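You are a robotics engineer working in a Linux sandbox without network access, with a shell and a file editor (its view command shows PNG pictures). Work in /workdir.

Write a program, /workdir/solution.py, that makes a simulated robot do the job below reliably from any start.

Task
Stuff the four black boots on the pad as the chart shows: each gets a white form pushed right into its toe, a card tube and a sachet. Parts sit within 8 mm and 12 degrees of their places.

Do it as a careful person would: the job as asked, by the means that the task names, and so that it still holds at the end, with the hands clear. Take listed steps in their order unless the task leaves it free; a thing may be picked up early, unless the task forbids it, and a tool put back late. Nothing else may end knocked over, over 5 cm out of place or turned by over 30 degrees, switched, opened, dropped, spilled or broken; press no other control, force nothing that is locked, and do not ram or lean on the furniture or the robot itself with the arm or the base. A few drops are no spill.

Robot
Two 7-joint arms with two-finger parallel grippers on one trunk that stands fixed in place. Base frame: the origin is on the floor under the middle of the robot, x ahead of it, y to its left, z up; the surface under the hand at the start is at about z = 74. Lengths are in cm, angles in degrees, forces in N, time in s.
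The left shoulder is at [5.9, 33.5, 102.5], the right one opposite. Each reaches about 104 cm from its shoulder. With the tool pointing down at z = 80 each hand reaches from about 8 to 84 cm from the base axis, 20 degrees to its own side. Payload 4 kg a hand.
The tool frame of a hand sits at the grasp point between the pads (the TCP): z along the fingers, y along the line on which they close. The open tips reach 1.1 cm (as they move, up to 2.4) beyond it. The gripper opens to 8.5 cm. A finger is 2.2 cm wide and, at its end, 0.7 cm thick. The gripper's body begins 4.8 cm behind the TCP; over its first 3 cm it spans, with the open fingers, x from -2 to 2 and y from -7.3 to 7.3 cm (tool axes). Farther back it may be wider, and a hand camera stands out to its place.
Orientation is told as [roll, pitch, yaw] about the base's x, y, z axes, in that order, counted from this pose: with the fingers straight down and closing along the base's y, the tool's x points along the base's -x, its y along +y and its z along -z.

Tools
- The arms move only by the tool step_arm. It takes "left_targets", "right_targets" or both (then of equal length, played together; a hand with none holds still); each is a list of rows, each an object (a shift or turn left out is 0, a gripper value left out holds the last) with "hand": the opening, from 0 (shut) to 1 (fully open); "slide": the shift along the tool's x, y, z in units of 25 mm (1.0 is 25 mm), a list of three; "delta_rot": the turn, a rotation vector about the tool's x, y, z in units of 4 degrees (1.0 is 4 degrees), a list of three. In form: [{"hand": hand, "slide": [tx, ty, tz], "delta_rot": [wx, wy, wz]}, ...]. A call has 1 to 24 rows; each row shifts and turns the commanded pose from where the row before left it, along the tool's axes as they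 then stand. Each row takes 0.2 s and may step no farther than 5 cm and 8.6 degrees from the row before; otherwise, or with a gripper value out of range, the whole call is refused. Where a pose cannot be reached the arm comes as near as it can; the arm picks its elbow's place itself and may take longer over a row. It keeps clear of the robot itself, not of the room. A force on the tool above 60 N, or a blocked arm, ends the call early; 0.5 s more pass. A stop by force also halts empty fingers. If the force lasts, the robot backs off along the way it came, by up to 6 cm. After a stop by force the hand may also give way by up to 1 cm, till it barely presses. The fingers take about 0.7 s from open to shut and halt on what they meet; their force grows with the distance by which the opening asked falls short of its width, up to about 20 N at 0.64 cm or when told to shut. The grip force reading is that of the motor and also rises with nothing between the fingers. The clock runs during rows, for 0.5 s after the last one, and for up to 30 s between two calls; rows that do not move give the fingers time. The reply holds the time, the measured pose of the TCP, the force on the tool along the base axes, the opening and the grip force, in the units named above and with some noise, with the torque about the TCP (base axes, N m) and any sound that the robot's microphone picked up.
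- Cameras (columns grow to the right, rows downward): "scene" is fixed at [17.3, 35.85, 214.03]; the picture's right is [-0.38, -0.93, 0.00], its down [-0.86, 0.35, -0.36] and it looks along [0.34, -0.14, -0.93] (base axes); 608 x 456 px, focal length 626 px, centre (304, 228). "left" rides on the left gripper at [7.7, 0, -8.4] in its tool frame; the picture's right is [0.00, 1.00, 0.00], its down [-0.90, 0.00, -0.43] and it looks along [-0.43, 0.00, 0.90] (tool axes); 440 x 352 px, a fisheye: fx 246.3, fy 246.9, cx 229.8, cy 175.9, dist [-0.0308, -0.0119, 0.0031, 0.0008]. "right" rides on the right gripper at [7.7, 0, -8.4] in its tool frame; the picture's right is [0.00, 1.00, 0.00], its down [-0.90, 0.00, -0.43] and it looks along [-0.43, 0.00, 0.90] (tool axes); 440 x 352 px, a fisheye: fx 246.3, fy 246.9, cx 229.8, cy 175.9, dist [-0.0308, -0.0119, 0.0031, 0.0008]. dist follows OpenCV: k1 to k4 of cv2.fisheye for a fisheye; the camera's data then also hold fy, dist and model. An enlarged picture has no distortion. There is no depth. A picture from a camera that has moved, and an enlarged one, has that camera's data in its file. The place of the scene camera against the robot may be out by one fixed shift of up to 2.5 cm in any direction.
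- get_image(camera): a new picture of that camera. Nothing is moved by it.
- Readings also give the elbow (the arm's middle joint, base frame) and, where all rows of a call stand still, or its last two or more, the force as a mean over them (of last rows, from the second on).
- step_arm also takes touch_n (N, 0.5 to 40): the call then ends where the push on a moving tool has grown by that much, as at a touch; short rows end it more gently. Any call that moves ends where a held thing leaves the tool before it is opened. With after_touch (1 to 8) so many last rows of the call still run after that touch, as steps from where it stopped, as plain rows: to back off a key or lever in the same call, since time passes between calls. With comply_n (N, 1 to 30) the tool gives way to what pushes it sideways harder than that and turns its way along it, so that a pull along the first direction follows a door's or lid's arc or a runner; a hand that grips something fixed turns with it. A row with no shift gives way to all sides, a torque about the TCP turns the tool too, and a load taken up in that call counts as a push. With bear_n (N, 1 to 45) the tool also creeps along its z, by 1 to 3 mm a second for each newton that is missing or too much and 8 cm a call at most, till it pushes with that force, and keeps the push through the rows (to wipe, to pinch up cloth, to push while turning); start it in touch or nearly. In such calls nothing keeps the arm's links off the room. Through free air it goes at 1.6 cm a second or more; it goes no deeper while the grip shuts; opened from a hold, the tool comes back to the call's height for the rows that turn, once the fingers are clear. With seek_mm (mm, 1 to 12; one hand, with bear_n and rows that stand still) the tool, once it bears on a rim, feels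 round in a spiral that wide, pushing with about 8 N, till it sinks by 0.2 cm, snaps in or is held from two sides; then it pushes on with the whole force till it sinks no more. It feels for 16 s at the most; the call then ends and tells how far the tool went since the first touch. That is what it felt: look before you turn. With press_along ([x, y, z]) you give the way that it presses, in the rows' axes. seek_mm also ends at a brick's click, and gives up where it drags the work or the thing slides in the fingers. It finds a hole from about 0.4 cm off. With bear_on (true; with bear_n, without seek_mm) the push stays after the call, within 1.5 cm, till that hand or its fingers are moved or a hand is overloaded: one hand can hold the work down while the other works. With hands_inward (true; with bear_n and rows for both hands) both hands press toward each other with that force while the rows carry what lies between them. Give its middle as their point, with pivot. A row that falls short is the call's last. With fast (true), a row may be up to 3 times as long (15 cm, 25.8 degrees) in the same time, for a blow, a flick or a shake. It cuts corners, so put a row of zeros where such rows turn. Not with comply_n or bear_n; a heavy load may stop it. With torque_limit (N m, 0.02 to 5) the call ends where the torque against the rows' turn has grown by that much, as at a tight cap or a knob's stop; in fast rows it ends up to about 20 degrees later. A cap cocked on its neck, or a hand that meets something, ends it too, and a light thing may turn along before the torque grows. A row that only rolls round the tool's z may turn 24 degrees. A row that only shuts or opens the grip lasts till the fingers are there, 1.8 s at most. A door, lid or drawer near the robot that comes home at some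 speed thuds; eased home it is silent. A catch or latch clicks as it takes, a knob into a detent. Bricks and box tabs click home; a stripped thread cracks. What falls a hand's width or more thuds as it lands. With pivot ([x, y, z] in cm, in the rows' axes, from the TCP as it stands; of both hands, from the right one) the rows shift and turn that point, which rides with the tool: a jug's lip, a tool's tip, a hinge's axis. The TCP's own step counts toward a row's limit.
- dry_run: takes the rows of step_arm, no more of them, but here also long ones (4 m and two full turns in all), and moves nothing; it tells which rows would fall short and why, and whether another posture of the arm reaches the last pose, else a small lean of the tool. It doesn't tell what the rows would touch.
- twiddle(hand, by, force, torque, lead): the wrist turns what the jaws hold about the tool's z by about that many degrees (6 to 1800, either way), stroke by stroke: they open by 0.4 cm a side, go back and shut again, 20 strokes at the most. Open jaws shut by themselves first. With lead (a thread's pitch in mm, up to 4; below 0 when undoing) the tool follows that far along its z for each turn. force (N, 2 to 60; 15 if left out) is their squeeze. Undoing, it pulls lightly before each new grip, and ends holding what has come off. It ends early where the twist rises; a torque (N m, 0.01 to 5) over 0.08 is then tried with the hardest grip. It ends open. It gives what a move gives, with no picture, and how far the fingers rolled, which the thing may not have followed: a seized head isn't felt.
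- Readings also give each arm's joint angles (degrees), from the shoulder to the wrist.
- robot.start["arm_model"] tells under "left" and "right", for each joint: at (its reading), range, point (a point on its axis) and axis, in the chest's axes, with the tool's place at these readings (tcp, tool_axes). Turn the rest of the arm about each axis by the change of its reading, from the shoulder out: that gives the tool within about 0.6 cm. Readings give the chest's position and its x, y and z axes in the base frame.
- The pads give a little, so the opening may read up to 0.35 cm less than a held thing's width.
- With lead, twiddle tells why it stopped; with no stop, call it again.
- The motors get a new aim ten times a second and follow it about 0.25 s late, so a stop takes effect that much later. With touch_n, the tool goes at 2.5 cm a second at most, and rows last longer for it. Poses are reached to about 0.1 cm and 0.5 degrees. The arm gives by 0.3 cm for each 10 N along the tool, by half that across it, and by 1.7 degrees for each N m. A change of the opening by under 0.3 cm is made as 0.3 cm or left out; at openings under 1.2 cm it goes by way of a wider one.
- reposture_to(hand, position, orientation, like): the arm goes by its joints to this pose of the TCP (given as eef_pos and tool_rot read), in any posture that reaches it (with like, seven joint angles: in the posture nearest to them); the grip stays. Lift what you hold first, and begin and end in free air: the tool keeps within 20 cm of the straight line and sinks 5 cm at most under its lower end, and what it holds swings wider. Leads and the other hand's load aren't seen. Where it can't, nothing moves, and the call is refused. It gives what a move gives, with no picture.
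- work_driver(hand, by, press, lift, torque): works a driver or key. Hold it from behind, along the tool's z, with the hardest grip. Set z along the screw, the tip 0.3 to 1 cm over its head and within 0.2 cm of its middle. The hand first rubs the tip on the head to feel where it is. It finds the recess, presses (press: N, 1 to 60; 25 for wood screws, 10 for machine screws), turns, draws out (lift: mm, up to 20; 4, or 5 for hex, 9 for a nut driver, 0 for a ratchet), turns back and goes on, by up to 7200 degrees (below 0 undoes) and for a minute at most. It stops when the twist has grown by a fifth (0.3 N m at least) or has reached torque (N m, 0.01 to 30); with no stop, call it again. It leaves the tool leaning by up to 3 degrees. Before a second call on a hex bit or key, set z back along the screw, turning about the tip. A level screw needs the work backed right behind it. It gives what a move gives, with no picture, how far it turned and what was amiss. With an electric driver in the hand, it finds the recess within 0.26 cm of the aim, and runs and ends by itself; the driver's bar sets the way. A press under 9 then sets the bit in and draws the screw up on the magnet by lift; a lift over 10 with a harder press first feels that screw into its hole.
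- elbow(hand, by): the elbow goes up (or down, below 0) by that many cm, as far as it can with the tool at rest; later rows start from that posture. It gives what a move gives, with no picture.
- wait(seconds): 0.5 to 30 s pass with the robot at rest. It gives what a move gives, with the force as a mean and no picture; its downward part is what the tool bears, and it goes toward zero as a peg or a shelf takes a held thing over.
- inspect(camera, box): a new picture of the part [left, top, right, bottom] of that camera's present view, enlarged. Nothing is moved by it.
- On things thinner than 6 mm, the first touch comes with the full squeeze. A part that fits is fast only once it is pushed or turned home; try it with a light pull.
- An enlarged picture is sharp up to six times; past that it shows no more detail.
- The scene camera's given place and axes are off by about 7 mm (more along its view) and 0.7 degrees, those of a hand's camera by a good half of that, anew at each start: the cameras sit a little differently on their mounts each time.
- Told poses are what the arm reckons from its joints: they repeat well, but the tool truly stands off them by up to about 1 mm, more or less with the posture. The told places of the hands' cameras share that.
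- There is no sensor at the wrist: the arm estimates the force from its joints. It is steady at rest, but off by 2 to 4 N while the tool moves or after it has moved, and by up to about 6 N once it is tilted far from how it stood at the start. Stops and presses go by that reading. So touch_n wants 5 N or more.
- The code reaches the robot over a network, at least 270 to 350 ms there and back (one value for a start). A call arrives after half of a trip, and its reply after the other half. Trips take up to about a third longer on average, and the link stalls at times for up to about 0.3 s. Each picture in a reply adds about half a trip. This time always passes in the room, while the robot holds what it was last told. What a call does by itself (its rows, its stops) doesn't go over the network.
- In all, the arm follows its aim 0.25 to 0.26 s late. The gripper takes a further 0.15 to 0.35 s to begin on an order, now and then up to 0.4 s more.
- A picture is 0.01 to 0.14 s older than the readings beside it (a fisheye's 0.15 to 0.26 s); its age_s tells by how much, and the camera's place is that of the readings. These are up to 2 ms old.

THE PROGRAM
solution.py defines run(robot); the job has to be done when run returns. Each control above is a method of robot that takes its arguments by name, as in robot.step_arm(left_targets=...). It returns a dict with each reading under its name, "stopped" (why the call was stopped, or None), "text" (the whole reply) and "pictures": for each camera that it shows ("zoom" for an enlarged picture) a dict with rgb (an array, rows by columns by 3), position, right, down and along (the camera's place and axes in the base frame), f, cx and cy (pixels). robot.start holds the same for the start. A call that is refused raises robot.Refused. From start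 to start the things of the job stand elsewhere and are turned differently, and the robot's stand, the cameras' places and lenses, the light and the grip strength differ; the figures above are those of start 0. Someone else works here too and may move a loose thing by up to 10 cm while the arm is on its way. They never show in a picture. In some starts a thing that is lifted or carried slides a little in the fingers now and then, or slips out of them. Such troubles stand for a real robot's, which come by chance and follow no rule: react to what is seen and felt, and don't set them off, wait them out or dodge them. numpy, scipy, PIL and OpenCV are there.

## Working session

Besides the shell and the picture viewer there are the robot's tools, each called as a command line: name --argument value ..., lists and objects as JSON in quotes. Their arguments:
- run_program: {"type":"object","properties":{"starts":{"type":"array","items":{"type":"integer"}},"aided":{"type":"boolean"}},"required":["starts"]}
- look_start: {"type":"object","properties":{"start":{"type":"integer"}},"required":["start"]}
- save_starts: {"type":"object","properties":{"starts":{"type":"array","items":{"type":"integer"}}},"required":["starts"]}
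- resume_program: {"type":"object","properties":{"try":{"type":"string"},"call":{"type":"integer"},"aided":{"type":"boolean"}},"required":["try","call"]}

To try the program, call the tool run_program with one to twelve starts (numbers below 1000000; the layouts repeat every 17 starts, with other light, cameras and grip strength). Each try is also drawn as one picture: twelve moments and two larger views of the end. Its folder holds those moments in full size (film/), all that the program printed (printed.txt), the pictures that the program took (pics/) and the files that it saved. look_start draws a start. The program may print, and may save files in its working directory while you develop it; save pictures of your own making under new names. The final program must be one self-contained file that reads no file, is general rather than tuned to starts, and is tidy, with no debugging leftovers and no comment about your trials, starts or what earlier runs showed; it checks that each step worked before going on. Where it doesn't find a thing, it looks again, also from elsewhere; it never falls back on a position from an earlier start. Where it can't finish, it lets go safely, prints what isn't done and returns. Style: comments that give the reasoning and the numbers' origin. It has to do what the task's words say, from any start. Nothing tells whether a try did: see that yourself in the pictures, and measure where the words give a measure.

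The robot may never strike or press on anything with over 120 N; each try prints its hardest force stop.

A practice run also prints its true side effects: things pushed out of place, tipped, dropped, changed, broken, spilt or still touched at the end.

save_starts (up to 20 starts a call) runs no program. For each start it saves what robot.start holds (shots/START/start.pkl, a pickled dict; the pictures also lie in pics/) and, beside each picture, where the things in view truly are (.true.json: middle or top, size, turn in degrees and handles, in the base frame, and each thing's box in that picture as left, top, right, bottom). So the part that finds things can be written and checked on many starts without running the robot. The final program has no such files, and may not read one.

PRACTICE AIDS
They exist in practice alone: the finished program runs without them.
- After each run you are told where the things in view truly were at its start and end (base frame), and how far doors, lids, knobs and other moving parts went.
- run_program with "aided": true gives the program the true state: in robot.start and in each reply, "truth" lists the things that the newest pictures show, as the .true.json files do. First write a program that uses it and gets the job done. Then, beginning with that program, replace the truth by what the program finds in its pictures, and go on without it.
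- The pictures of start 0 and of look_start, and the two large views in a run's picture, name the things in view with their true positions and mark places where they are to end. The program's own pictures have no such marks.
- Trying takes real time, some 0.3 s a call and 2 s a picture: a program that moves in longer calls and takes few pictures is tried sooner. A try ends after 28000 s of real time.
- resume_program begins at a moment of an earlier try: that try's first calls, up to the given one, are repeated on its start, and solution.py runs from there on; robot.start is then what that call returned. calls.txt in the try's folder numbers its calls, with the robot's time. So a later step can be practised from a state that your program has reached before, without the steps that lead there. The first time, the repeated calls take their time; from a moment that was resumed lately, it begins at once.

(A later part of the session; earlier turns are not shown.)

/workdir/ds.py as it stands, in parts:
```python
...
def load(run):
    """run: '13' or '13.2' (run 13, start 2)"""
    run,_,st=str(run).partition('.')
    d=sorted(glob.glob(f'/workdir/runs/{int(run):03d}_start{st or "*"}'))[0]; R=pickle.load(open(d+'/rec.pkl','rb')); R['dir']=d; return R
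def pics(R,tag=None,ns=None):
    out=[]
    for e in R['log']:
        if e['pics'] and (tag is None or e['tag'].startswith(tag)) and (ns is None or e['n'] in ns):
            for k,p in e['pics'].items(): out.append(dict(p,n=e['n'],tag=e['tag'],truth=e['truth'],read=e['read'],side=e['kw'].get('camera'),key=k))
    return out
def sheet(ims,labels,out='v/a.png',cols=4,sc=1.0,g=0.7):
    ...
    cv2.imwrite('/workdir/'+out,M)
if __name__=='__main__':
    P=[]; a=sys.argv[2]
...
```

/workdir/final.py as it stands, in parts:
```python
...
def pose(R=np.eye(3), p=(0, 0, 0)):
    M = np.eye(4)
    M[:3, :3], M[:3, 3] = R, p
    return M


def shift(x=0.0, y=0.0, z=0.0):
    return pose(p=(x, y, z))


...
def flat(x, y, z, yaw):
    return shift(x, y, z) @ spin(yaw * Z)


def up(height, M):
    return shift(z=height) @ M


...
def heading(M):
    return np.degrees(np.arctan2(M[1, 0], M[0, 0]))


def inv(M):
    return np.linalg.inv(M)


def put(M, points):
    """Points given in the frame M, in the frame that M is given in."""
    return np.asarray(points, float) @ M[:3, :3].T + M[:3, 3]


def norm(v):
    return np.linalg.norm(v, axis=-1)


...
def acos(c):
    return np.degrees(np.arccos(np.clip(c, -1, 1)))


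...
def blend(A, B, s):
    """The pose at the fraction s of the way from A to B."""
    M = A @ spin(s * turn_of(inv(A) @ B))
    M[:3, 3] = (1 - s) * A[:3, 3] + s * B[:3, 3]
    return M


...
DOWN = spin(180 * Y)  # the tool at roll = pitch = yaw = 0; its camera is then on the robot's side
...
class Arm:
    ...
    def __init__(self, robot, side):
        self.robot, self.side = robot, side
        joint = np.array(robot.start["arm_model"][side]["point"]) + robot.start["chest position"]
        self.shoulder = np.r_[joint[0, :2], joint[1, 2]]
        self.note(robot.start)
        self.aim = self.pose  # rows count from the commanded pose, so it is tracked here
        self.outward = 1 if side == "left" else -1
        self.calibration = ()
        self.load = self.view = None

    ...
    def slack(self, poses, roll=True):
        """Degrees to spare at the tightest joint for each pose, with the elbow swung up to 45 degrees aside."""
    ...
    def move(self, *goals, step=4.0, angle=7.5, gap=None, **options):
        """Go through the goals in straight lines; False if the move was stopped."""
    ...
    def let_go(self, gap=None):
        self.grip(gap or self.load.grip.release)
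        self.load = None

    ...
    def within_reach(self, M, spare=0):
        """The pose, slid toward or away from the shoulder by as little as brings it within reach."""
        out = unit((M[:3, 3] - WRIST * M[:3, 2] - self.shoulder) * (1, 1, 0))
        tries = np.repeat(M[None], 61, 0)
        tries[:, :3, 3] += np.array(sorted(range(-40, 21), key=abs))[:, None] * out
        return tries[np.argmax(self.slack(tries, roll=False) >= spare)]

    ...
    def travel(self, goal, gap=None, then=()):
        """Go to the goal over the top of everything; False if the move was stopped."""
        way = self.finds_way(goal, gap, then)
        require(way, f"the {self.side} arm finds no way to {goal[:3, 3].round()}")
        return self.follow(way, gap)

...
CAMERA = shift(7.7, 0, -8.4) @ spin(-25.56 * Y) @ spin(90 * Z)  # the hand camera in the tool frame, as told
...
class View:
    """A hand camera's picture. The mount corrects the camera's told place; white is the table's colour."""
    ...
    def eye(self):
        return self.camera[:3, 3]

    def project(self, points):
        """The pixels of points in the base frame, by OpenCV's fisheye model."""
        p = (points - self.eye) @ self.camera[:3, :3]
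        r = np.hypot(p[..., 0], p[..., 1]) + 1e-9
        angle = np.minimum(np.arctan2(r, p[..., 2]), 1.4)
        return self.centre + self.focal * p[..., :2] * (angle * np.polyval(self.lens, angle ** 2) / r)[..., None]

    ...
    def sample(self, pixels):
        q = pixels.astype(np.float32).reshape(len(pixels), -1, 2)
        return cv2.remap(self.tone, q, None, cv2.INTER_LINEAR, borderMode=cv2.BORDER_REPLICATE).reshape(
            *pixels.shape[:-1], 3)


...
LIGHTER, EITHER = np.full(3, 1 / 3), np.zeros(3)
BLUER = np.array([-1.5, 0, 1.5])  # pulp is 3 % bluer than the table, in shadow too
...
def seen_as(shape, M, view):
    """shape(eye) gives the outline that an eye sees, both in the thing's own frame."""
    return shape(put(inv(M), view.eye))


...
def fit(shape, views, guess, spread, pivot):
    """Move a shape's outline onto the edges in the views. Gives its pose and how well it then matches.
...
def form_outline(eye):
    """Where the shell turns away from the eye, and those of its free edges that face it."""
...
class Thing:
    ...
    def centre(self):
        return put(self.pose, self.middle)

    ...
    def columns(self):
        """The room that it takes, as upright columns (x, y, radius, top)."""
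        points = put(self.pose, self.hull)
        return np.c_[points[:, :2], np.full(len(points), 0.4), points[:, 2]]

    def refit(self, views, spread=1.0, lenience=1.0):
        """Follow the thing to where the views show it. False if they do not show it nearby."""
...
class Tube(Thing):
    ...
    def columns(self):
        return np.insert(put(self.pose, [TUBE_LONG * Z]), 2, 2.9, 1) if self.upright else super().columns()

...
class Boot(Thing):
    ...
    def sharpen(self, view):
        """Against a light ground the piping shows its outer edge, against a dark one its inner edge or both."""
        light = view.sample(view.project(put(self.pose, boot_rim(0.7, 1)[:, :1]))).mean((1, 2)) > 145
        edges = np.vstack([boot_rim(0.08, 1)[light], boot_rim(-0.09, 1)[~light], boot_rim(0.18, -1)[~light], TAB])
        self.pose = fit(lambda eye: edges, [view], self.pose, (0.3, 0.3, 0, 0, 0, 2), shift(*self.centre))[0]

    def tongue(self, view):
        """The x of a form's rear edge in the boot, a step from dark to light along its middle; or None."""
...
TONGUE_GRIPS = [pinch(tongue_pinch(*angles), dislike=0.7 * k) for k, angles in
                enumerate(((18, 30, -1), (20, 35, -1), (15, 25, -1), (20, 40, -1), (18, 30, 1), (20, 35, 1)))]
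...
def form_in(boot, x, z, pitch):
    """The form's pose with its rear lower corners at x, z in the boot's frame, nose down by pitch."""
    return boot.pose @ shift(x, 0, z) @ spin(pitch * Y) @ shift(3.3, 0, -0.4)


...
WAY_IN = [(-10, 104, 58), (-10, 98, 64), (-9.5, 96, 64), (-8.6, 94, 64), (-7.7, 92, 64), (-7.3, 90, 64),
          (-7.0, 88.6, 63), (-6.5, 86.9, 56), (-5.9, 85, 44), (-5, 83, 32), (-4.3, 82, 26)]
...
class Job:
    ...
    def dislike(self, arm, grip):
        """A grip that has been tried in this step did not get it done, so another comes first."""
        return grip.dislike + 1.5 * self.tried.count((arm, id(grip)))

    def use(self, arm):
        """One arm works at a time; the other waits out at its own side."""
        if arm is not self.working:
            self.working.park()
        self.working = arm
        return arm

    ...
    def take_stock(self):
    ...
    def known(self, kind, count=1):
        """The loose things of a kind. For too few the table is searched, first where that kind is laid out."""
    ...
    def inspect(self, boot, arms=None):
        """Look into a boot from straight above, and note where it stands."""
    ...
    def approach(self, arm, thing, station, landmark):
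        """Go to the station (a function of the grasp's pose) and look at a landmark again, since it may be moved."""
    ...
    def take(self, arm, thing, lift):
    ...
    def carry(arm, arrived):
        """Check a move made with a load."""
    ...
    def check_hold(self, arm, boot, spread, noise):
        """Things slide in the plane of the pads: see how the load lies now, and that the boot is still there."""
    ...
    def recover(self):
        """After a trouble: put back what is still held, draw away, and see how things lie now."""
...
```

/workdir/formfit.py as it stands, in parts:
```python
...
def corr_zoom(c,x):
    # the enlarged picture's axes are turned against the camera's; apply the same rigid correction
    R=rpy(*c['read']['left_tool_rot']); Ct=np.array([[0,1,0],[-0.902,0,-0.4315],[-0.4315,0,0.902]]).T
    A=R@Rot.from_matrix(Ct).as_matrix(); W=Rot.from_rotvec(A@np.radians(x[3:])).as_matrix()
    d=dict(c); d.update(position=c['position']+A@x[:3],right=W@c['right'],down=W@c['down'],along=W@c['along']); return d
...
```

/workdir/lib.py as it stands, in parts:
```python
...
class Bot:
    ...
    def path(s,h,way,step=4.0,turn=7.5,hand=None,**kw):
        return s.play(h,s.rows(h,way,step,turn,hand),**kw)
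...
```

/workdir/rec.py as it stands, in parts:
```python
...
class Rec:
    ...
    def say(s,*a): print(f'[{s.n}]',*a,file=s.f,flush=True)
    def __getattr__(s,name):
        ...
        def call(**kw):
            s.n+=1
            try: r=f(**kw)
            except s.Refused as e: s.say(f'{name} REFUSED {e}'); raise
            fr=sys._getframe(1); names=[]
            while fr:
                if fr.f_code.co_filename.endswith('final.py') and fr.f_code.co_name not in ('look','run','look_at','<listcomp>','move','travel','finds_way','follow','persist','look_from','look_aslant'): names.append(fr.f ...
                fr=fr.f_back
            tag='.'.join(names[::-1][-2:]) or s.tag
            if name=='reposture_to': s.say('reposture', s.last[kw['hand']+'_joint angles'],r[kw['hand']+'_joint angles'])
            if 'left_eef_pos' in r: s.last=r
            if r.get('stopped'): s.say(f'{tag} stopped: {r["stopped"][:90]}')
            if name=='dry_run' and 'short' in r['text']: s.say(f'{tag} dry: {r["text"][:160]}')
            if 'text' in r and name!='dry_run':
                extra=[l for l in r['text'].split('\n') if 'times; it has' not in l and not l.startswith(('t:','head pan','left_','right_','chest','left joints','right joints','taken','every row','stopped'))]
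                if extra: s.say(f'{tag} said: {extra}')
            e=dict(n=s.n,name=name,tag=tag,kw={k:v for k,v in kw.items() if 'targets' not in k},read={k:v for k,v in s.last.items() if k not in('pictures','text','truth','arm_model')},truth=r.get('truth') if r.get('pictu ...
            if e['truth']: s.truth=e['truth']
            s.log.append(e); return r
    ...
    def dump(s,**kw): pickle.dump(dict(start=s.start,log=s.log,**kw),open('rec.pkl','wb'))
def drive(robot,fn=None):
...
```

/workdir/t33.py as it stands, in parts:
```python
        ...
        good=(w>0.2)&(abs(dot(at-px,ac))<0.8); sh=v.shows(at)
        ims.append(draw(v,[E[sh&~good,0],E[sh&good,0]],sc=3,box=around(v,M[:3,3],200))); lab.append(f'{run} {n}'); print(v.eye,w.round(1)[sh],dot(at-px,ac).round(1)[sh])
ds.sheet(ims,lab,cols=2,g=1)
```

View /workdir/v/a.png

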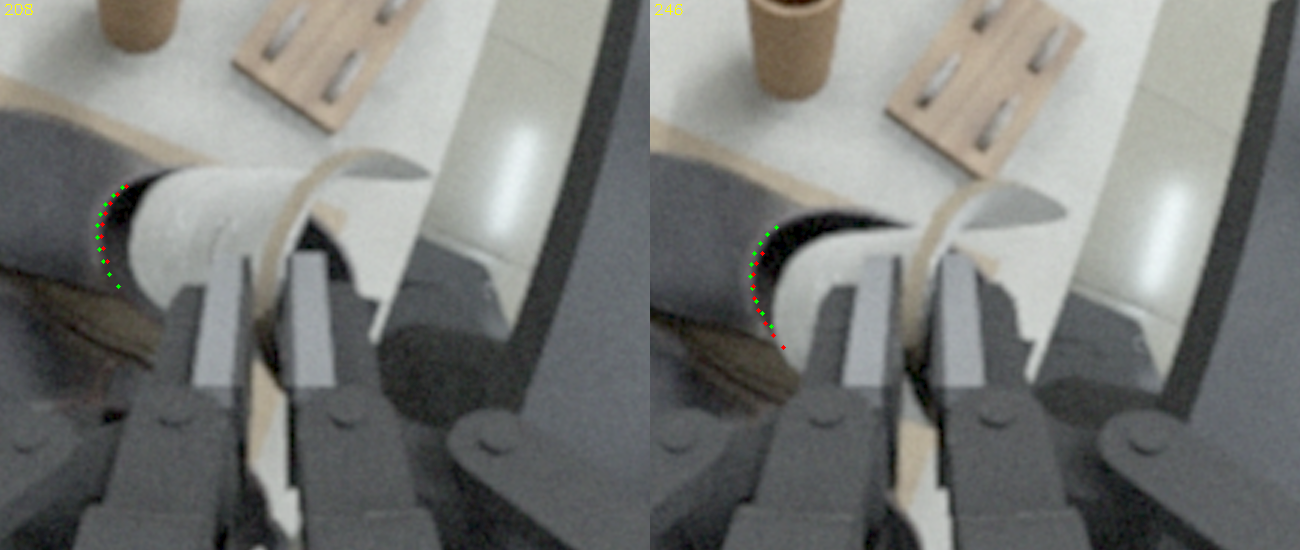

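```bash
cd /workdir && cat > exp3.py <<'EOF'
"""dev: forms let go early on their way in"""
from final import *
import final as F
def early_bring(self, boot, r, s):
    arm, way = self.left, [form_in(boot, *station) for station in WAY_IN]
    def merit(form, grip):
        M = form.pose @ grip.pose
        poses = [M @ shift(z=-back) for back in (0, 3, 6, 10)] + [up(4, M), up(11, M)]
        inside = arm.slack([F @ grip.pose for F in way[1:]]).min()
        return min(self.merit(arm, poses, grip.opening, self.columns(form), 1.5), inside, 4) - self.dislike(arm, grip) - form.centre[0] / 50
    _, form, grip = max([(merit(form, grip), form, grip) for form in self.known(Form) for grip in TONGUE_GRIPS], key=first)
    form.grip = grip
    self.approach(self.use(arm), form, lambda M: M @ shift(z=-10), form)
    self.take(arm, form, 6)
    self.carry(arm, arm.travel(arm.within_reach(way[0] @ grip.pose), then=[F @ grip.pose for F in way[1:]]))
    self.check_hold(arm, boot, (0.15, 0, 0, 0, 5, 0), 0)
    way = [F @ inv(form.in_hand) for F in way]
    k=int(s); goals=way[1:k+1]+[blend(way[k],way[k+1],s-k)]
    arm.move(*goals, step=0.8, angle=3)
    arm.let_go(); r.say('LETGO',round(s,1))
    arm.move(arm.aim @ shift(z=-3), up(3, arm.aim @ shift(z=-6)), step=0.8)
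def state(r,boot):
    f=min([t for t in r.truth if 'form' in t['name']],key=lambda t:norm(boot.centre-t['centre']))
    r.say('STATE',put(inv(boot.pose),f['centre']),'yaw',round(f['yaw']-heading(boot.pose)),'tilt',f['tilt'],f['foot_top_z'])
def early(job,r):
    rng=np.random.default_rng(int(abs(r.start['left_eef_pos'][0])*100))
    job.take_stock()
    for boot,s in zip(job.boots,rng.permutation([rng.uniform(0,1.5),rng.uniform(1.5,5),rng.uniform(5,7.3),rng.uniform(7.3,9)])):
        try:
            early_bring(job,boot,r,s)
            v=job.inspect(boot,[job.left]); boot.tongue(v); state(r,boot)
        except Trouble as e: r.say('FAILED',e); job.recover()
EOF
cat > solution.py <<'EOF'
import sys; sys.path.insert(0,'/workdir')
from rec import drive
import exp3
def run(robot): drive(robot,exp3.early)
EOF
```

```text
(no output)
```

run_program --starts '[1,4,7,9,12]' --aided true

```text
start 1: the program ran to its end; ended at 321 s after 142 calls; force stops 0; side effects: none; picture: runs/049_start1/film.png
truly, at the start (base frame, cm): marked boot pad middle [53.9, 26.7, 74.2], turned -91.0 degrees; left black boot middle [54.0, 44.9, 84.2], turned -1.0 degrees; right black boot middle [53.9, 33.7, 84.2], turned -1.0 degrees; left black boot middle [53.7, 19.7, 84.2], turned -1.0 degrees; right black boot middle [53.6, 8.5, 84.2], turned -1.0 degrees; white shoe form middle [41.8, 58.9, 78.9], turned -2.0 degrees; card tube middle [49.7, -7.9, 82.0], turned -117.0 degrees; silica gel sachet middle [35.8, -7.7, 77.1], turned -92.0 degrees; white shoe form middle [41.2, 73.1, 78.9], turned -19.0 degrees; card tube middle [70.1, -25.4, 82.0], turned -46.0 degrees; silica gel sachet middle [35.5, -14.9, 77.1], turned -92.0 degrees; white shoe form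 middle [62.5, 58.8, 78.9], turned 1.0 degrees; card tube middle [72.5, -12.2, 82.0], turned 126.0 degrees; silica gel sachet middle [40.7, -7.9, 77.1], turned -92.0 degrees; white shoe form middle [64.9, 69.8, 78.9], turned 19.0 degrees; card tube middle [61.5, -8.0, 82.0], turned -68.0 degrees
truly, at the end (base frame, cm): marked boot pad middle [53.9, 26.7, 74.2], turned -91.0 degrees; left black boot middle [54.0, 44.9, 84.2], turned -1.0 degrees; right black boot middle [53.9, 33.7, 84.2], turned -1.0 degrees; left black boot middle [53.7, 19.7, 84.2], turned -1.0 degrees; right black boot middle [53.6, 8.5, 84.2], turned -1.0 degrees; white shoe form middle [52.2, 45.2, 84.8], turned 2.0 degrees; card tube middle [49.7, -7.9, 82.0], turned -117.0 degrees; silica gel sachet middle [35.8, -7.7, 77.1], turned -92.0 degrees; white shoe form middle [49.9, 9.1, 87.3], turned 146.0 degrees; card tube middle [70.1, -25.4, 82.0], turned -46.0 degrees; silica gel sachet middle [35.5, -14.9, 77.1], turned -92.0 degrees; white shoe form middle [50.1, 20.6, 87.0], turned 97.0 degrees; card tube middle [72.5, -12.2, 82.0], turned 126.0 degrees; silica gel sachet middle [40.7, -7.9, 77.1], turned -92.0 degrees; white shoe form middle [51.7, 33.9, 85.7], turned 3.0 degrees; card tube middle [61.5, -8.0, 82.0], turned -68.0 degrees
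cpu 44 calls 142 t 319.2

start 4: the program ran to its end; ended at 303 s after 137 calls; force stops 0; side effects: none; picture: runs/049_start4/film.png
truly, at the start (base frame, cm): marked boot pad middle [48.4, 22.3, 74.2], turned -89.0 degrees; left black boot middle [48.1, 40.4, 84.2], turned 1.0 degrees; right black boot middle [48.3, 29.3, 84.2], turned 1.0 degrees; left black boot middle [48.4, 15.2, 84.2], turned 1.0 degrees; right black boot middle [48.6, 4.1, 84.2], turned 1.0 degrees; white shoe form middle [34.6, 53.0, 78.9], turned 3.0 degrees; card tube middle [51.8, -14.0, 82.0], turned -74.0 degrees; silica gel sachet middle [29.6, -11.7, 77.1], turned -78.0 degrees; white shoe form middle [36.8, 63.8, 78.9], turned -9.0 degrees; card tube middle [54.9, -26.0, 82.0], turned 41.0 degrees; silica gel sachet middle [31.0, -18.8, 77.1], turned -78.0 degrees; white shoe form middle [55.4, 53.1, 78.9], turned -2.0 degrees; card tube middle [60.2, -8.5, 82.0], turned 77.0 degrees; silica gel sachet middle [34.4, -10.7, 77.1], turned -78.0 degrees; white shoe form middle [67.6, 63.1, 78.9], turned -1.0 degrees; card tube middle [73.5, -14.4, 82.0], turned -43.0 degrees
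truly, at the end (base frame, cm): marked boot pad middle [48.4, 22.3, 74.2], turned -89.0 degrees; left black boot middle [48.1, 40.4, 84.2], turned 1.0 degrees; right black boot middle [48.3, 29.3, 84.2], turned 1.0 degrees; left black boot middle [48.4, 15.2, 84.2], turned 1.0 degrees; right black boot middle [48.6, 4.1, 84.2], turned 1.0 degrees; white shoe form middle [44.7, 41.2, 86.9], turned 65.0 degrees; card tube middle [51.8, -14.0, 82.0], turned -74.0 degrees; silica gel sachet middle [29.6, -11.7, 77.1], turned -78.0 degrees; white shoe form middle [46.1, 29.3, 83.8], turned 3.0 degrees; card tube middle [54.9, -26.0, 82.0], turned 41.0 degrees; silica gel sachet middle [31.0, -18.8, 77.1], turned -78.0 degrees; white shoe form middle [46.7, 15.0, 86.0], turned -7.0 degrees; card tube middle [60.2, -8.5, 82.0], turned 77.0 degrees; silica gel sachet middle [34.4, -10.7, 77.1], turned -78.0 degrees; white shoe form middle [46.3, 4.5, 86.0], turned 8.0 degrees; card tube middle [73.5, -14.4, 82.0], turned -43.0 degrees
cpu 43 calls 137 t 301.0

start 7: the program ran to its end; ended at 298 s after 140 calls; force stops 0; side effects: none; picture: runs/049_start7/film.png
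truly, at the start (base frame, cm): marked boot pad middle [59.5, 17.1, 74.2], turned -90.0 degrees; left black boot middle [59.3, 35.3, 84.2], turned 0.0 degrees; right black boot middle [59.4, 24.1, 84.2], turned 0.0 degrees; left black boot middle [59.5, 10.1, 84.2], turned 0.0 degrees; right black boot middle [59.6, -1.1, 84.2], turned 0.0 degrees; white shoe form middle [51.3, 48.3, 78.9], turned 1.0 degrees; card tube middle [72.6, -15.3, 82.0], turned -163.0 degrees; silica gel sachet middle [48.0, -18.3, 77.1], turned -76.0 degrees; white shoe form middle [52.1, 58.5, 78.9], turned -7.0 degrees; card tube middle [63.0, -28.2, 82.0], turned -94.0 degrees; silica gel sachet middle [49.8, -25.2, 77.1], turned -76.0 degrees; white shoe form middle [71.7, 47.2, 78.9], turned 0.0 degrees; card tube middle [83.2, -11.9, 82.0], turned 82.0 degrees; silica gel sachet middle [52.8, -17.0, 77.1], turned -76.0 degrees; white shoe form middle [72.8, 61.0, 78.9], turned 6.0 degrees; card tube middle [82.4, -20.7, 82.0], turned -158.0 degrees
truly, at the end (base frame, cm): marked boot pad middle [59.5, 17.1, 74.2], turned -90.0 degrees; left black boot middle [59.3, 35.3, 84.2], turned 0.0 degrees; right black boot middle [59.4, 24.1, 84.2], turned 0.0 degrees; left black boot middle [59.5, 10.1, 84.2], turned 0.0 degrees; right black boot middle [59.6, -1.1, 84.2], turned 0.0 degrees; white shoe form middle [57.2, 35.7, 85.8], turned 4.0 degrees; card tube middle [72.6, -15.3, 82.0], turned -163.0 degrees; silica gel sachet middle [48.0, -18.3, 77.1], turned -76.0 degrees; white shoe form middle [57.8, 24.7, 86.0], turned 13.0 degrees; card tube middle [63.0, -28.2, 82.0], turned -94.0 degrees; silica gel sachet middle [49.8, -25.2, 77.1], turned -76.0 degrees; white shoe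 form middle [57.6, 10.3, 85.1], turned 1.0 degrees; card tube middle [83.2, -11.9, 82.0], turned 82.0 degrees; silica gel sachet middle [52.8, -17.0, 77.1], turned -76.0 degrees; white shoe form middle [55.2, 0.4, 88.3], turned 157.0 degrees; card tube middle [82.4, -20.7, 82.0], turned -158.0 degrees
cpu 46 calls 140 t 296.6

start 9: the program ran to its end; ended at 296 s after 138 calls; force stops 0; side effects: none; picture: runs/049_start9/film.png
truly, at the start (base frame, cm): marked boot pad middle [53.9, 21.8, 74.2], turned -87.0 degrees; left black boot middle [52.9, 39.9, 84.2], turned 3.0 degrees; right black boot middle [53.5, 28.8, 84.2], turned 3.0 degrees; left black boot middle [54.1, 14.8, 84.2], turned 3.0 degrees; right black boot middle [54.6, 3.6, 84.2], turned 3.0 degrees; white shoe form middle [46.7, 53.0, 78.9], turned -1.0 degrees; card tube middle [66.6, -11.9, 82.0], turned -79.0 degrees; silica gel sachet middle [42.0, -13.1, 77.1], turned -60.0 degrees; white shoe form middle [46.1, 67.1, 78.9], turned 2.0 degrees; card tube middle [63.4, -23.3, 82.0], turned 99.0 degrees; silica gel sachet middle [45.5, -19.3, 77.1], turned -60.0 degrees; white shoe form middle [68.4, 53.7, 78.9], turned 1.0 degrees; card tube middle [77.6, -4.5, 82.0], turned 178.0 degrees; silica gel sachet middle [46.3, -10.6, 77.1], turned -60.0 degrees; white shoe form middle [66.4, 68.1, 78.9], turned 24.0 degrees; card tube middle [81.2, -13.4, 82.0], turned -50.0 degrees
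truly, at the end (base frame, cm): marked boot pad middle [53.9, 21.8, 74.2], turned -87.0 degrees; left black boot middle [52.9, 39.9, 84.2], turned 3.0 degrees; right black boot middle [53.5, 28.8, 84.2], turned 3.0 degrees; left black boot middle [54.1, 14.8, 84.2], turned 3.0 degrees; right black boot middle [54.6, 3.6, 84.2], turned 3.0 degrees; white shoe form middle [50.5, 28.7, 86.5], turned 21.0 degrees; card tube middle [66.6, -11.9, 82.0], turned -79.0 degrees; silica gel sachet middle [42.0, -13.1, 77.1], turned -60.0 degrees; white shoe form middle [49.7, 40.0, 86.9], turned 45.0 degrees; card tube middle [63.4, -23.3, 82.0], turned 99.0 degrees; silica gel sachet middle [45.5, -19.3, 77.1], turned -60.0 degrees; white shoe form middle [52.8, 3.6, 84.3], turned 6.0 degrees; card tube middle [77.6, -4.5, 82.0], turned 178.0 degrees; silica gel sachet middle [46.3, -10.6, 77.1], turned -60.0 degrees; white shoe form middle [52.3, 15.0, 85.8], turned 6.0 degrees; card tube middle [81.2, -13.4, 82.0], turned -50.0 degrees
cpu 45 calls 138 t 295.2

start 12: the program ran to its end; ended at 354 s after 157 calls; force stops 0; side effects: none; picture: runs/049_start12/film.png
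truly, at the start (base frame, cm): marked boot pad middle [46.1, 12.3, 74.2], turned -90.0 degrees; left black boot middle [46.0, 30.5, 84.2], turned 0.0 degrees; right black boot middle [46.0, 19.3, 84.2], turned 0.0 degrees; left black boot middle [46.0, 5.3, 84.2], turned 0.0 degrees; right black boot middle [46.1, -5.9, 84.2], turned 0.0 degrees; white shoe form middle [37.4, 42.6, 78.9], turned 1.0 degrees; card tube middle [58.8, -21.5, 82.0], turned -115.0 degrees; silica gel sachet middle [35.0, -19.7, 77.1], turned -99.0 degrees; white shoe form middle [35.8, 54.9, 78.9], turned -16.0 degrees; card tube middle [48.9, -27.8, 82.0], turned -29.0 degrees; silica gel sachet middle [33.8, -26.8, 77.1], turned -99.0 degrees; white shoe form middle [55.4, 43.0, 78.9], turned 3.0 degrees; card tube middle [74.2, -15.1, 82.0], turned 80.0 degrees; silica gel sachet middle [39.9, -20.5, 77.1], turned -99.0 degrees; white shoe form middle [60.1, 55.6, 78.9], turned -8.0 degrees; card tube middle [55.2, -37.5, 82.0], turned -30.0 degrees
truly, at the end (base frame, cm): marked boot pad middle [46.1, 12.3, 74.2], turned -90.0 degrees; left black boot middle [46.0, 30.5, 84.2], turned 0.0 degrees; right black boot middle [46.0, 19.3, 84.2], turned 0.0 degrees; left black boot middle [46.0, 5.3, 84.2], turned 0.0 degrees; right black boot middle [46.1, -5.9, 84.2], turned 0.0 degrees; white shoe form middle [42.7, -5.8, 91.6], turned 5.0 degrees; card tube middle [58.8, -21.5, 82.0], turned -115.0 degrees; silica gel sachet middle [35.0, -19.7, 77.1], turned -99.0 degrees; white shoe form middle [42.5, 31.4, 86.7], turned 42.0 degrees; card tube middle [48.9, -27.8, 82.0], turned -29.0 degrees; silica gel sachet middle [33.8, -26.8, 77.1], turned -99.0 degrees; white shoe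 form middle [44.0, 19.4, 85.5], turned 3.0 degrees; card tube middle [74.2, -15.1, 82.0], turned 80.0 degrees; silica gel sachet middle [39.9, -20.5, 77.1], turned -99.0 degrees; white shoe form middle [61.1, 56.4, 78.9], turned -11.0 degrees; card tube middle [55.2, -37.5, 82.0], turned -30.0 degrees
cpu 59 calls 157 t 352.3
```

```bash
cd /workdir; grep -h "LETGO\|STATE\|tongue\|FAILED" $(ls -d runs/* | tail -5 | sed 's/$/\/log.txt/') | paste - - - | cut -c1-150; ls -d runs/* | tail -5
```

```text
[81] LETGO 7.8	[85] tongue -4.84	[85] STATE [-1.83  0.24 84.8 ] yaw 3 tilt 36 [76.2, 93.4]
[99] LETGO 6.5	[103] tongue -3.26	[103] STATE [-2.26  0.22 85.7 ] yaw 3 tilt 50 [76.6, 94.9]
[116] LETGO 0.5	[120] tongue -7.85	[120] STATE [-3.68  0.82 87.  ] yaw 99 tilt 90 [79.1, 95.0]
[134] LETGO 2.0	[141] tongue -8.42	[141] STATE [-3.75  0.71 87.3 ] yaw 147 tilt 93 [79.1, 95.5]
[82] LETGO 0.5	[86] tongue -7.3	[86] STATE [-3.39  0.91 86.7 ] yaw 43 tilt 86 [78.5, 94.9]
[100] LETGO 7.1	[104] tongue -3.71	[104] STATE [-2.16  0.23 85.5 ] yaw 3 tilt 45 [76.4, 94.5]
[114] FAILED the form slipped out	[149] LETGO 2.8	[156] tongue -3.31
[156] STATE [-3.4   0.17 91.6 ] yaw 4 tilt 61 [82.3, 100.8]	[80] LETGO 1.3	[84] tongue -7.51
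[84] STATE [-3.45  0.77 86.9 ] yaw 67 tilt 88 [78.8, 94.9]	[98] LETGO 8.5	[102] tongue -7.75
[102] STATE [-2.26  0.06 83.8 ] yaw 2 tilt 23 [76.1, 91.4]	[115] LETGO 4.1	[119] tongue -4.1
[119] STATE [-1.8  -0.31 86.  ] yaw -8 tilt 70 [76.9, 95.0]	[132] LETGO 5.2	[136] tongue -2.98
[136] STATE [-2.39  0.41 86.  ] yaw 7 tilt 56 [76.7, 95.2]	[80] LETGO 6.4	[84] tongue -2.87
[84] STATE [-2.13  0.4  85.8 ] yaw 4 tilt 53 [76.6, 95.1]	[97] LETGO 4.0	[101] tongue None
[101] STATE [-1.58  0.62 86.  ] yaw 12 tilt 68 [76.8, 95.1]	[115] LETGO 7.5	[119] tongue -4.35
[119] STATE [-1.96  0.07 85.1 ] yaw 1 tilt 40 [76.3, 93.9]	[132] LETGO 0.4	[139] tongue -9.1
[139] STATE [-4.43  1.67 88.3 ] yaw 157 tilt 96 [79.8, 96.9]	[80] LETGO 2.6	[84] tongue -7.19
[84] STATE [-3.15  0.02 86.9 ] yaw 43 tilt 89 [79.0, 94.8]	[97] LETGO 0.4	[101] tongue -6.42
[101] STATE [-2.79  0.29 86.5 ] yaw 19 tilt 84 [78.2, 94.8]	[115] LETGO 6.6	[119] tongue -2.76
[119] STATE [-1.67  0.28 85.8 ] yaw 4 tilt 54 [76.6, 95.0]	[133] LETGO 8.1	[137] tongue -6.1
[137] STATE [-1.82  0.08 84.3 ] yaw 3 tilt 30 [76.1, 92.5]		
runs/049_start1
runs/049_start12
runs/049_start4
runs/049_start7
runs/049_start9
```

```bash
cd /workdir && cat > t59.py <<'EOF'
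import ds,re,cv2,numpy as np,pickle
from final import *
np.set_printoptions(suppress=True,precision=2,linewidth=200)
def samples(runs):
    out=[]
    for run in runs:
        R=ds.load(run)
        for l in open(R['dir']+'/log.txt'):
            if 'STATE' in l:
                n=int(l[1:l.index(']')]); p=ds.pics(R,ns={n})[0]
                T=pose(Rotation.from_euler('xyz',p['read']['left_tool_rot'],degrees=True).as_matrix(),p['read']['left_eef_pos'])@DOWN
                v=View({**p,'position':put(T,CAMERA[:3,3])},8.5,*R['cal']['left'])
                b=min([t for t in p['truth'] if 'black' in t['name']],key=lambda t:norm((v.eye+7*X-t['centre'])[:2]))
                boot=Boot(flat(*b['centre'][:2],0,b['yaw'])); boot.refit([v]); boot.sharpen(v)
                f=min([t for t in p['truth'] if 'form' in t['name']],key=lambda t:norm(boot.centre-t['centre']))
                out.append((f'{run} {n}',v,boot,f))
    return out
def rect(v,boot,z=91,s=0.06):
    x,y=np.meshgrid(np.arange(3,-15,-s),np.arange(6,-6,-s),indexing='ij')
    px=v.project(put(boot.pose,np.stack([x,y,z+0*x],-1))).astype(np.float32)
    return cv2.remap(v.rgb,px,None,cv2.INTER_CUBIC)
if __name__=='__main__':
    S=sorted(samples(['49.1','49.4','49.7','49.9','49.12']),key=lambda s:s[3]['tilt']); pickle.dump([(a,b,c.pose,d) for a,b,c,d in S],open('steep.pkl','wb'))
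    ds.sheet([rect(v,b) for _,v,b,f in S],[f"{n} t{f['tilt']} y{f['yaw']:.0f}" for n,v,b,f in S],cols=7,g=0.7)
EOF
python t59.py
```

```text
(no output)
```

View /workdir/v/a.png

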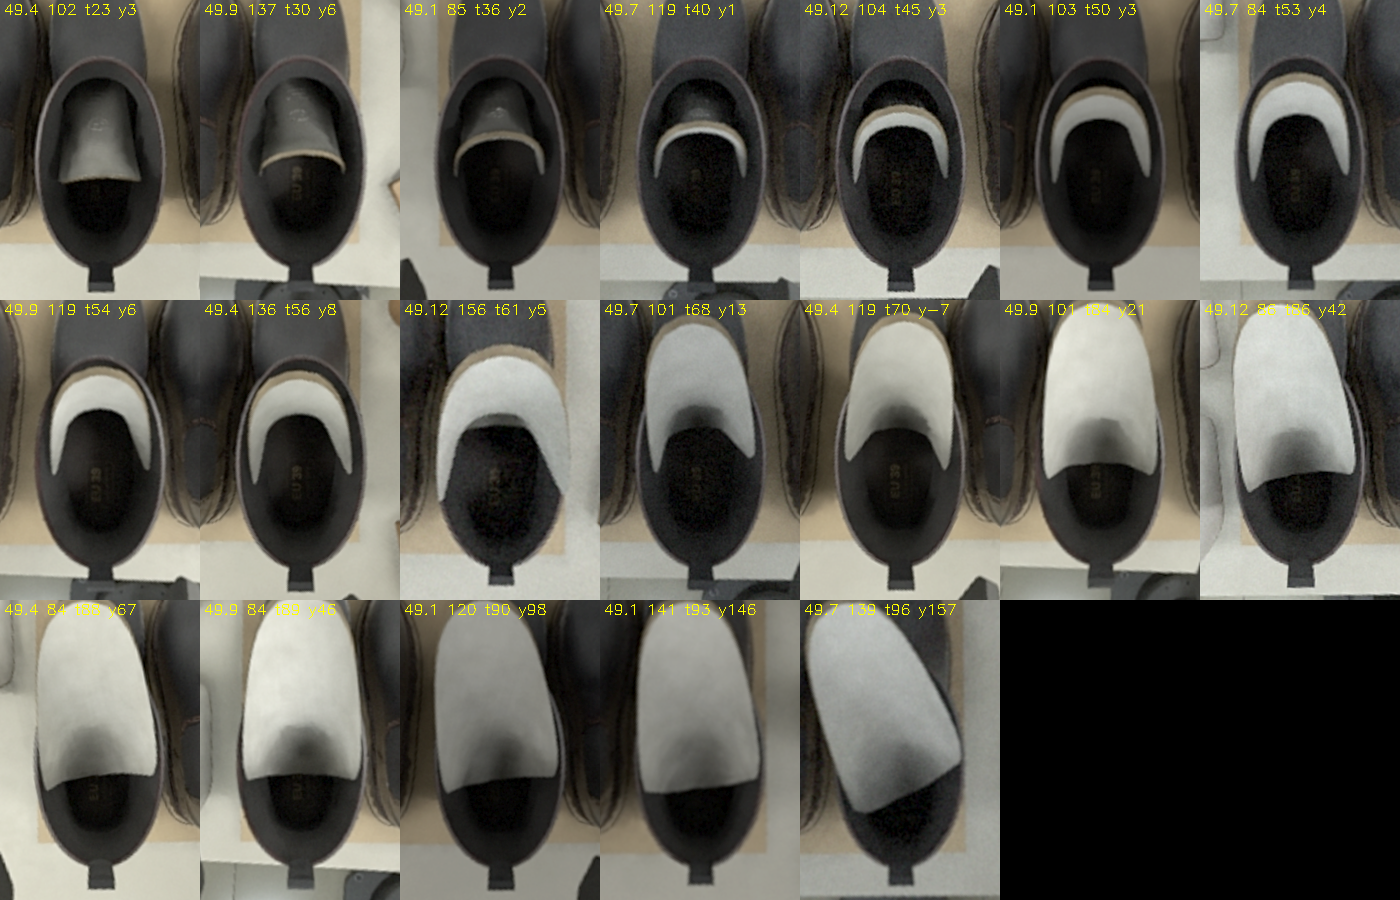

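```bash
cd /workdir && cat > t60.py <<'EOF'
import ds,re,cv2,numpy as np,pickle,glob
from final import *
from t59 import rect
np.set_printoptions(suppress=True,precision=2,linewidth=200)
S=pickle.load(open('steep.pkl','rb'))
# flat samples: every look of form_step in the aided batch 042
flatS=[]
for d in sorted(glob.glob('runs/042*')):
    R=pickle.load(open(d+'/rec.pkl','rb'))
    for l in open(d+'/log.txt'):
        if '] tongue' in l:
            n=int(l[1:l.index(']')]); p=ds.pics(R,ns={n})[0]
            T=pose(Rotation.from_euler('xyz',p['read']['left_tool_rot'],degrees=True).as_matrix(),p['read']['left_eef_pos'])@DOWN
            v=View({**p,'position':put(T,CAMERA[:3,3])},8.5,*R['cal']['left'])
            b=min([t for t in p['truth'] if 'black' in t['name']],key=lambda t:norm((v.eye+7*X-t['centre'])[:2]))
            boot=Boot(flat(*b['centre'][:2],0,b['yaw'])); boot.refit([v]); boot.sharpen(v)
            f=min([t for t in p['truth'] if 'form' in t['name']] or [None],key=lambda t:t and norm(boot.centre-t['centre']))
            if f and norm((f['centre']-boot.pose[:3,3])[:2])>7: f=None
            flatS.append((d[-2:]+f' {n}',v,boot.pose,f))
pickle.dump(flatS,open('flat.pkl','wb'))
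EOF
python t60.py; cat > t61.py <<'EOF'
import ds,re,cv2,numpy as np,pickle,glob
from final import *
from t59 import rect
np.set_printoptions(suppress=True,precision=0,linewidth=200)
S=pickle.load(open('steep.pkl','rb')); Fl=pickle.load(open('flat.pkl','rb'))
def feat(v,B):
    x=np.arange(-8,-4,0.1); out=[]
    for y0 in (2.0,2.3,2.6,2.9):
        t=[v.sample(v.project(put(B,[np.c_[x,k*y+0*x,91+0*x] for y in (y0-0.15,y0,y0+0.15)]))).mean(-1).max() for k in (-1,1)]
        out.append(max(t))
    return np.array(out)
for n,v,B,f in S: print(n,f['tilt'],feat(v,B))
A=np.array([feat(v,B) for n,v,B,f in Fl]); print(len(A),np.percentile(A,[0,50,90,99,100],axis=0))
big=[s for s,a in zip(Fl,A) if s[3] and s[3]['tilt']>3]; big.sort(key=lambda s:-s[3]['tilt'])
print([s[3]['tilt'] for s in big])
ds.sheet([rect(v,Boot(B)) for _,v,B,f in big[::2][:14]],[f"{n} t{f['tilt']} {feat(v,B)[2]:.0f}" for n,v,B,f in big[::2][:14]],cols=7,g=0.7)
EOF
python t61.py
```

```text
49.4 102 23 [122. 108.  87.  90.]
49.9 137 30 [158. 157. 134.  99.]
49.1 85 36 [162. 155. 142.  92.]
49.7 119 40 [193. 189. 167. 103.]
49.12 104 45 [192. 192. 178. 148.]
49.1 103 50 [193. 193. 192. 172.]
49.7 84 53 [204. 205. 206. 204.]
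49.9 119 54 [207. 212. 215. 209.]
49.4 136 56 [177. 182. 182. 177.]
49.12 156 61 [195. 197. 198. 202.]
49.7 101 68 [173. 175. 178. 179.]
49.4 119 70 [179. 183. 187. 189.]
49.9 101 84 [209. 213. 213. 216.]
49.12 86 86 [204. 203. 203. 203.]
49.4 84 88 [198. 201. 203. 205.]
49.9 84 89 [218. 220. 220. 221.]
49.1 120 90 [182. 185. 184. 185.]
49.1 141 93 [185. 189. 191. 192.]
49.7 139 96 [188. 186. 186. 183.]
135 [[ 50.  65.  74.  78.]
 [ 74.  78.  90.  94.]
 [ 84.  89.  97. 101.]
 [ 93.  97. 102. 105.]
 [101.  98. 102. 105.]]
[5, 5, 5, 5, 5, 5, 5, 5, 5, 5, 5, 5, 5, 5, 5, 5, 5, 5, 5, 5, 5, 5, 5, 5, 5, 5, 5, 5, 5, 5, 5, 5, 5, 5, 5, 5, 5, 5, 5, 5, 5, 5, 5, 5]
```

View /workdir/v/a.png

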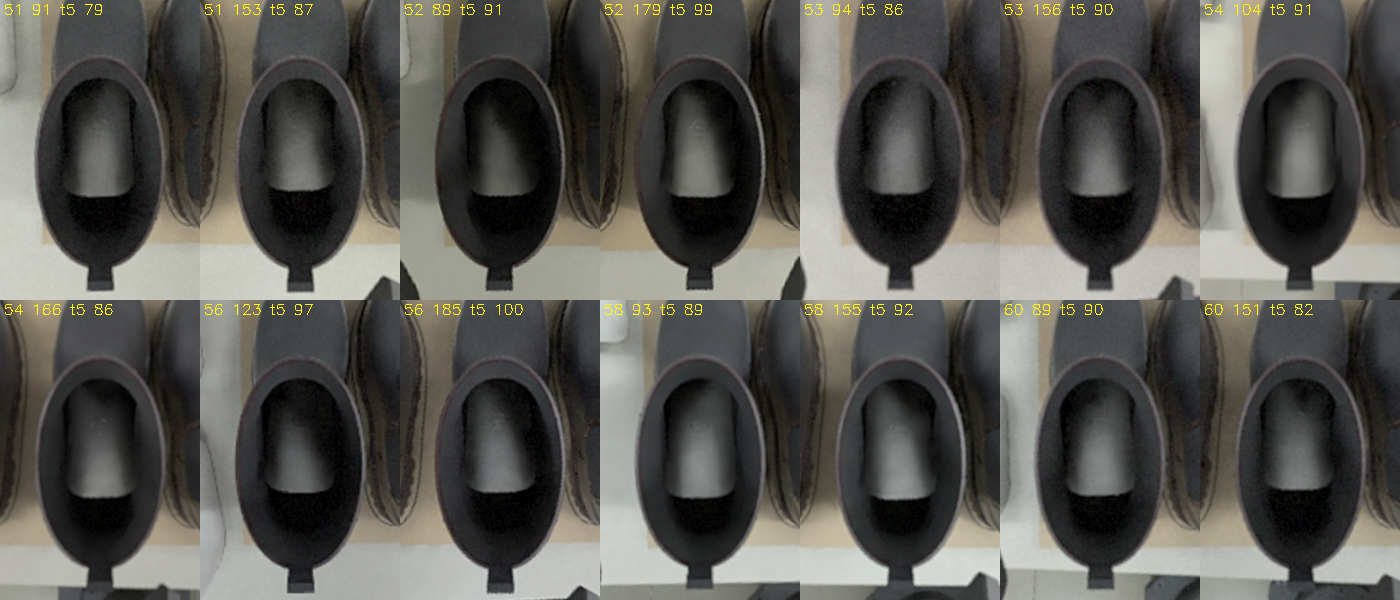

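```bash
cd /workdir && cat > t62.py <<'EOF'
import ds,re,cv2,numpy as np,pickle,glob,time
from final import *
np.set_printoptions(suppress=True,precision=1,linewidth=200)
S=pickle.load(open('steep.pkl','rb'))
STUCK=[(-7.5,z,p) for z,p in ((81.3,25),(83,35),(84.7,45),(86,55),(87.1,65),(88.2,75),(89.5,85),(91,95))]+[(-9,92,62),(-9.5,95,62)]
def stuck(boot,view):
    res=[]
    for st in STUCK:
        G=form_in(boot,*st)
        def shape(eye):
            e=form_outline(eye); e=e[(put(G,e[:,0])[:,2]>min(88,st[1]+4))&(e[:,3]!=EITHER).any(1)]
            e[(e[:,3]==BLUER).all(1),3]=LIGHTER
            return e
        res.append(fit(shape,[view],G,(0.9,0.6,0.3,5,5,8),shift(*put(G,(-4,0,4)))@boot.pose@shift(*-put(inv(boot.pose),(0,0,0)))@np.eye(4) if 0 else pose(boot.pose[:3,:3],put(G,(-4,0,4)))))
    return res
ims=[];lab=[]
for n,v,B,f in S:
    t=time.time(); boot=Boot(B); res=stuck(boot,v); M,s=max(res,key=lambda r:r[1])
    print(n,'true',f['tilt'],round(f['yaw']-heading(B)),'est',round(acos(M[2,2])),round(heading(inv(B)@M)),'err',put(inv(B),put(M,(0,0,4.9)))-put(inv(B),f['centre']),f'{s:.2f}',np.array([r[1] for r in res])*100,f'{time.time()-t:.1f}')
    im=cv2.resize(v.rgb,None,fx=2,fy=2,interpolation=cv2.INTER_CUBIC)
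    for p in v.project(put(M,seen_as(form_outline,M,v)[:,0])): cv2.circle(im,tuple((p*2+0.5).round().astype(int).tolist()),1,(255,0,0),-1)
    ims.append(im[80:480,320:600]); lab.append(f"{n} t{f['tilt']}")
ds.sheet(ims,lab,cols=7,sc=0.75,g=0.7)
EOF
python t62.py
```

```text
49.4 102 true 23 2 est 25 1 err [-0.1 -0.1  0.1] 0.85 [85.2 62.2 66.8 72.2 71.  67.8 59.3 31.5 56.2 42. ] 1.9
49.9 137 true 30 3 est 32 0 err [-0.1 -0.3 -0.7] 0.71 [71.  57.9 50.2 70.  64.  33.3 31.2 35.6 54.2 45.7] 2.0
49.1 85 true 36 3 est 61 12 err [-0.7  0.3 -0. ] 0.77 [34.2 47.8 62.5 77.4 73.4 40.1 37.7 35.3 71.3 47.6] 1.9
49.7 119 true 40 1 est 54 -10 err [ 0.9 -0.4  1. ] 0.75 [40.7 52.1 59.2 74.8 69.6 40.9 51.  36.1 64.8 53.5] 1.8
49.12 104 true 45 3 est 50 -9 err [ 1.8 -0.6  0.7] 0.75 [42.  55.5 71.8 74.8 70.1 70.6 63.1 33.1 62.2 51.7] 1.1
49.1 103 true 50 3 est 61 -1 err [-0.2 -0.   1.4] 0.73 [35.8 46.5 48.1 69.7 72.7 70.1 52.2 19.9 56.8 57.6] 1.2
49.7 84 true 53 4 est 58 5 err [0.4 0.3 0.8] 0.69 [42.  43.8 47.6 37.8 69.3 37.2 40.9 33.8 45.8 44. ] 1.6
49.9 119 true 54 4 est 64 -4 err [-1.5 -0.5  2. ] 0.79 [43.9 27.2 43.4 46.7 79.1 39.2 45.4 31.9 52.5 45.1] 1.4
49.4 136 true 56 7 est 61 -9 err [ 0.3 -1.3  0.6] 0.69 [34.4 38.4 40.4 37.7 68.9 33.  54.1 24.6 41.6 42.2] 1.9
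49.12 156 true 61 5 est 68 7 err [-1.9  0.2 -7.2] 0.74 [52.1 54.8 73.7 56.7 38.5 36.2 21.1 24.1 37.1 31.6] 1.5
49.7 101 true 68 12 est 66 -2 err [-2.6 -1.4 -0.6] 0.59 [44.8 49.9 48.7 59.3 49.5 25.8 51.4 30.8 45.3 23.8] 1.1
49.4 119 true 70 -7 est 49 -1 err [-1.3  0.4 -2.2] 0.56 [38.9 55.5 55.3 54.2 50.  32.5 38.9 38.4 33.1 20.9] 1.1
49.9 101 true 84 19 est 27 2 err [ 1.2  0.1 -2.7] 0.80 [79.8 70.7 32.2 44.3 37.1 23.6 34.5 38.9 24.3 21.6] 1.1
49.12 86 true 86 43 est 24 7 err [ 1.5 -0.4 -2.6] 0.82 [82.3 67.3 38.4 44.7 41.  31.8 31.  40.1 23.1 21.8] 1.5
49.4 84 true 88 67 est 25 4 err [ 1.4 -0.7 -1.4] 0.84 [83.2 84.  34.2 31.4 23.3 30.5 29.2 40.5 36.9 23.6] 1.6
49.9 84 true 89 43 est 24 -5 err [ 1.2 -1.6 -2.8] 0.84 [83.9 82.1 21.1 45.4 23.4 18.1 27.  42.8 28.6 19.1] 1.2
49.1 120 true 90 99 est 24 7 err [ 1.4 -0.4 -2.9] 0.84 [84.1 72.2 35.7 41.4 28.9 15.2 20.5 20.6 18.7 21.3] 1.1
49.1 141 true 93 147 est 20 7 err [ 1.4 -0.  -3. ] 0.75 [75.2 70.6 29.9 47.3 29.2 29.8 27.2 45.5 25.5 19.3] 1.1
49.7 139 true 96 157 est 97 139 err [ 1.1 -0.9 -0.3] 0.47 [33.9 40.5 34.1 32.9 43.5 24.5 27.5 47.  23.1 18.8] 1.1
```

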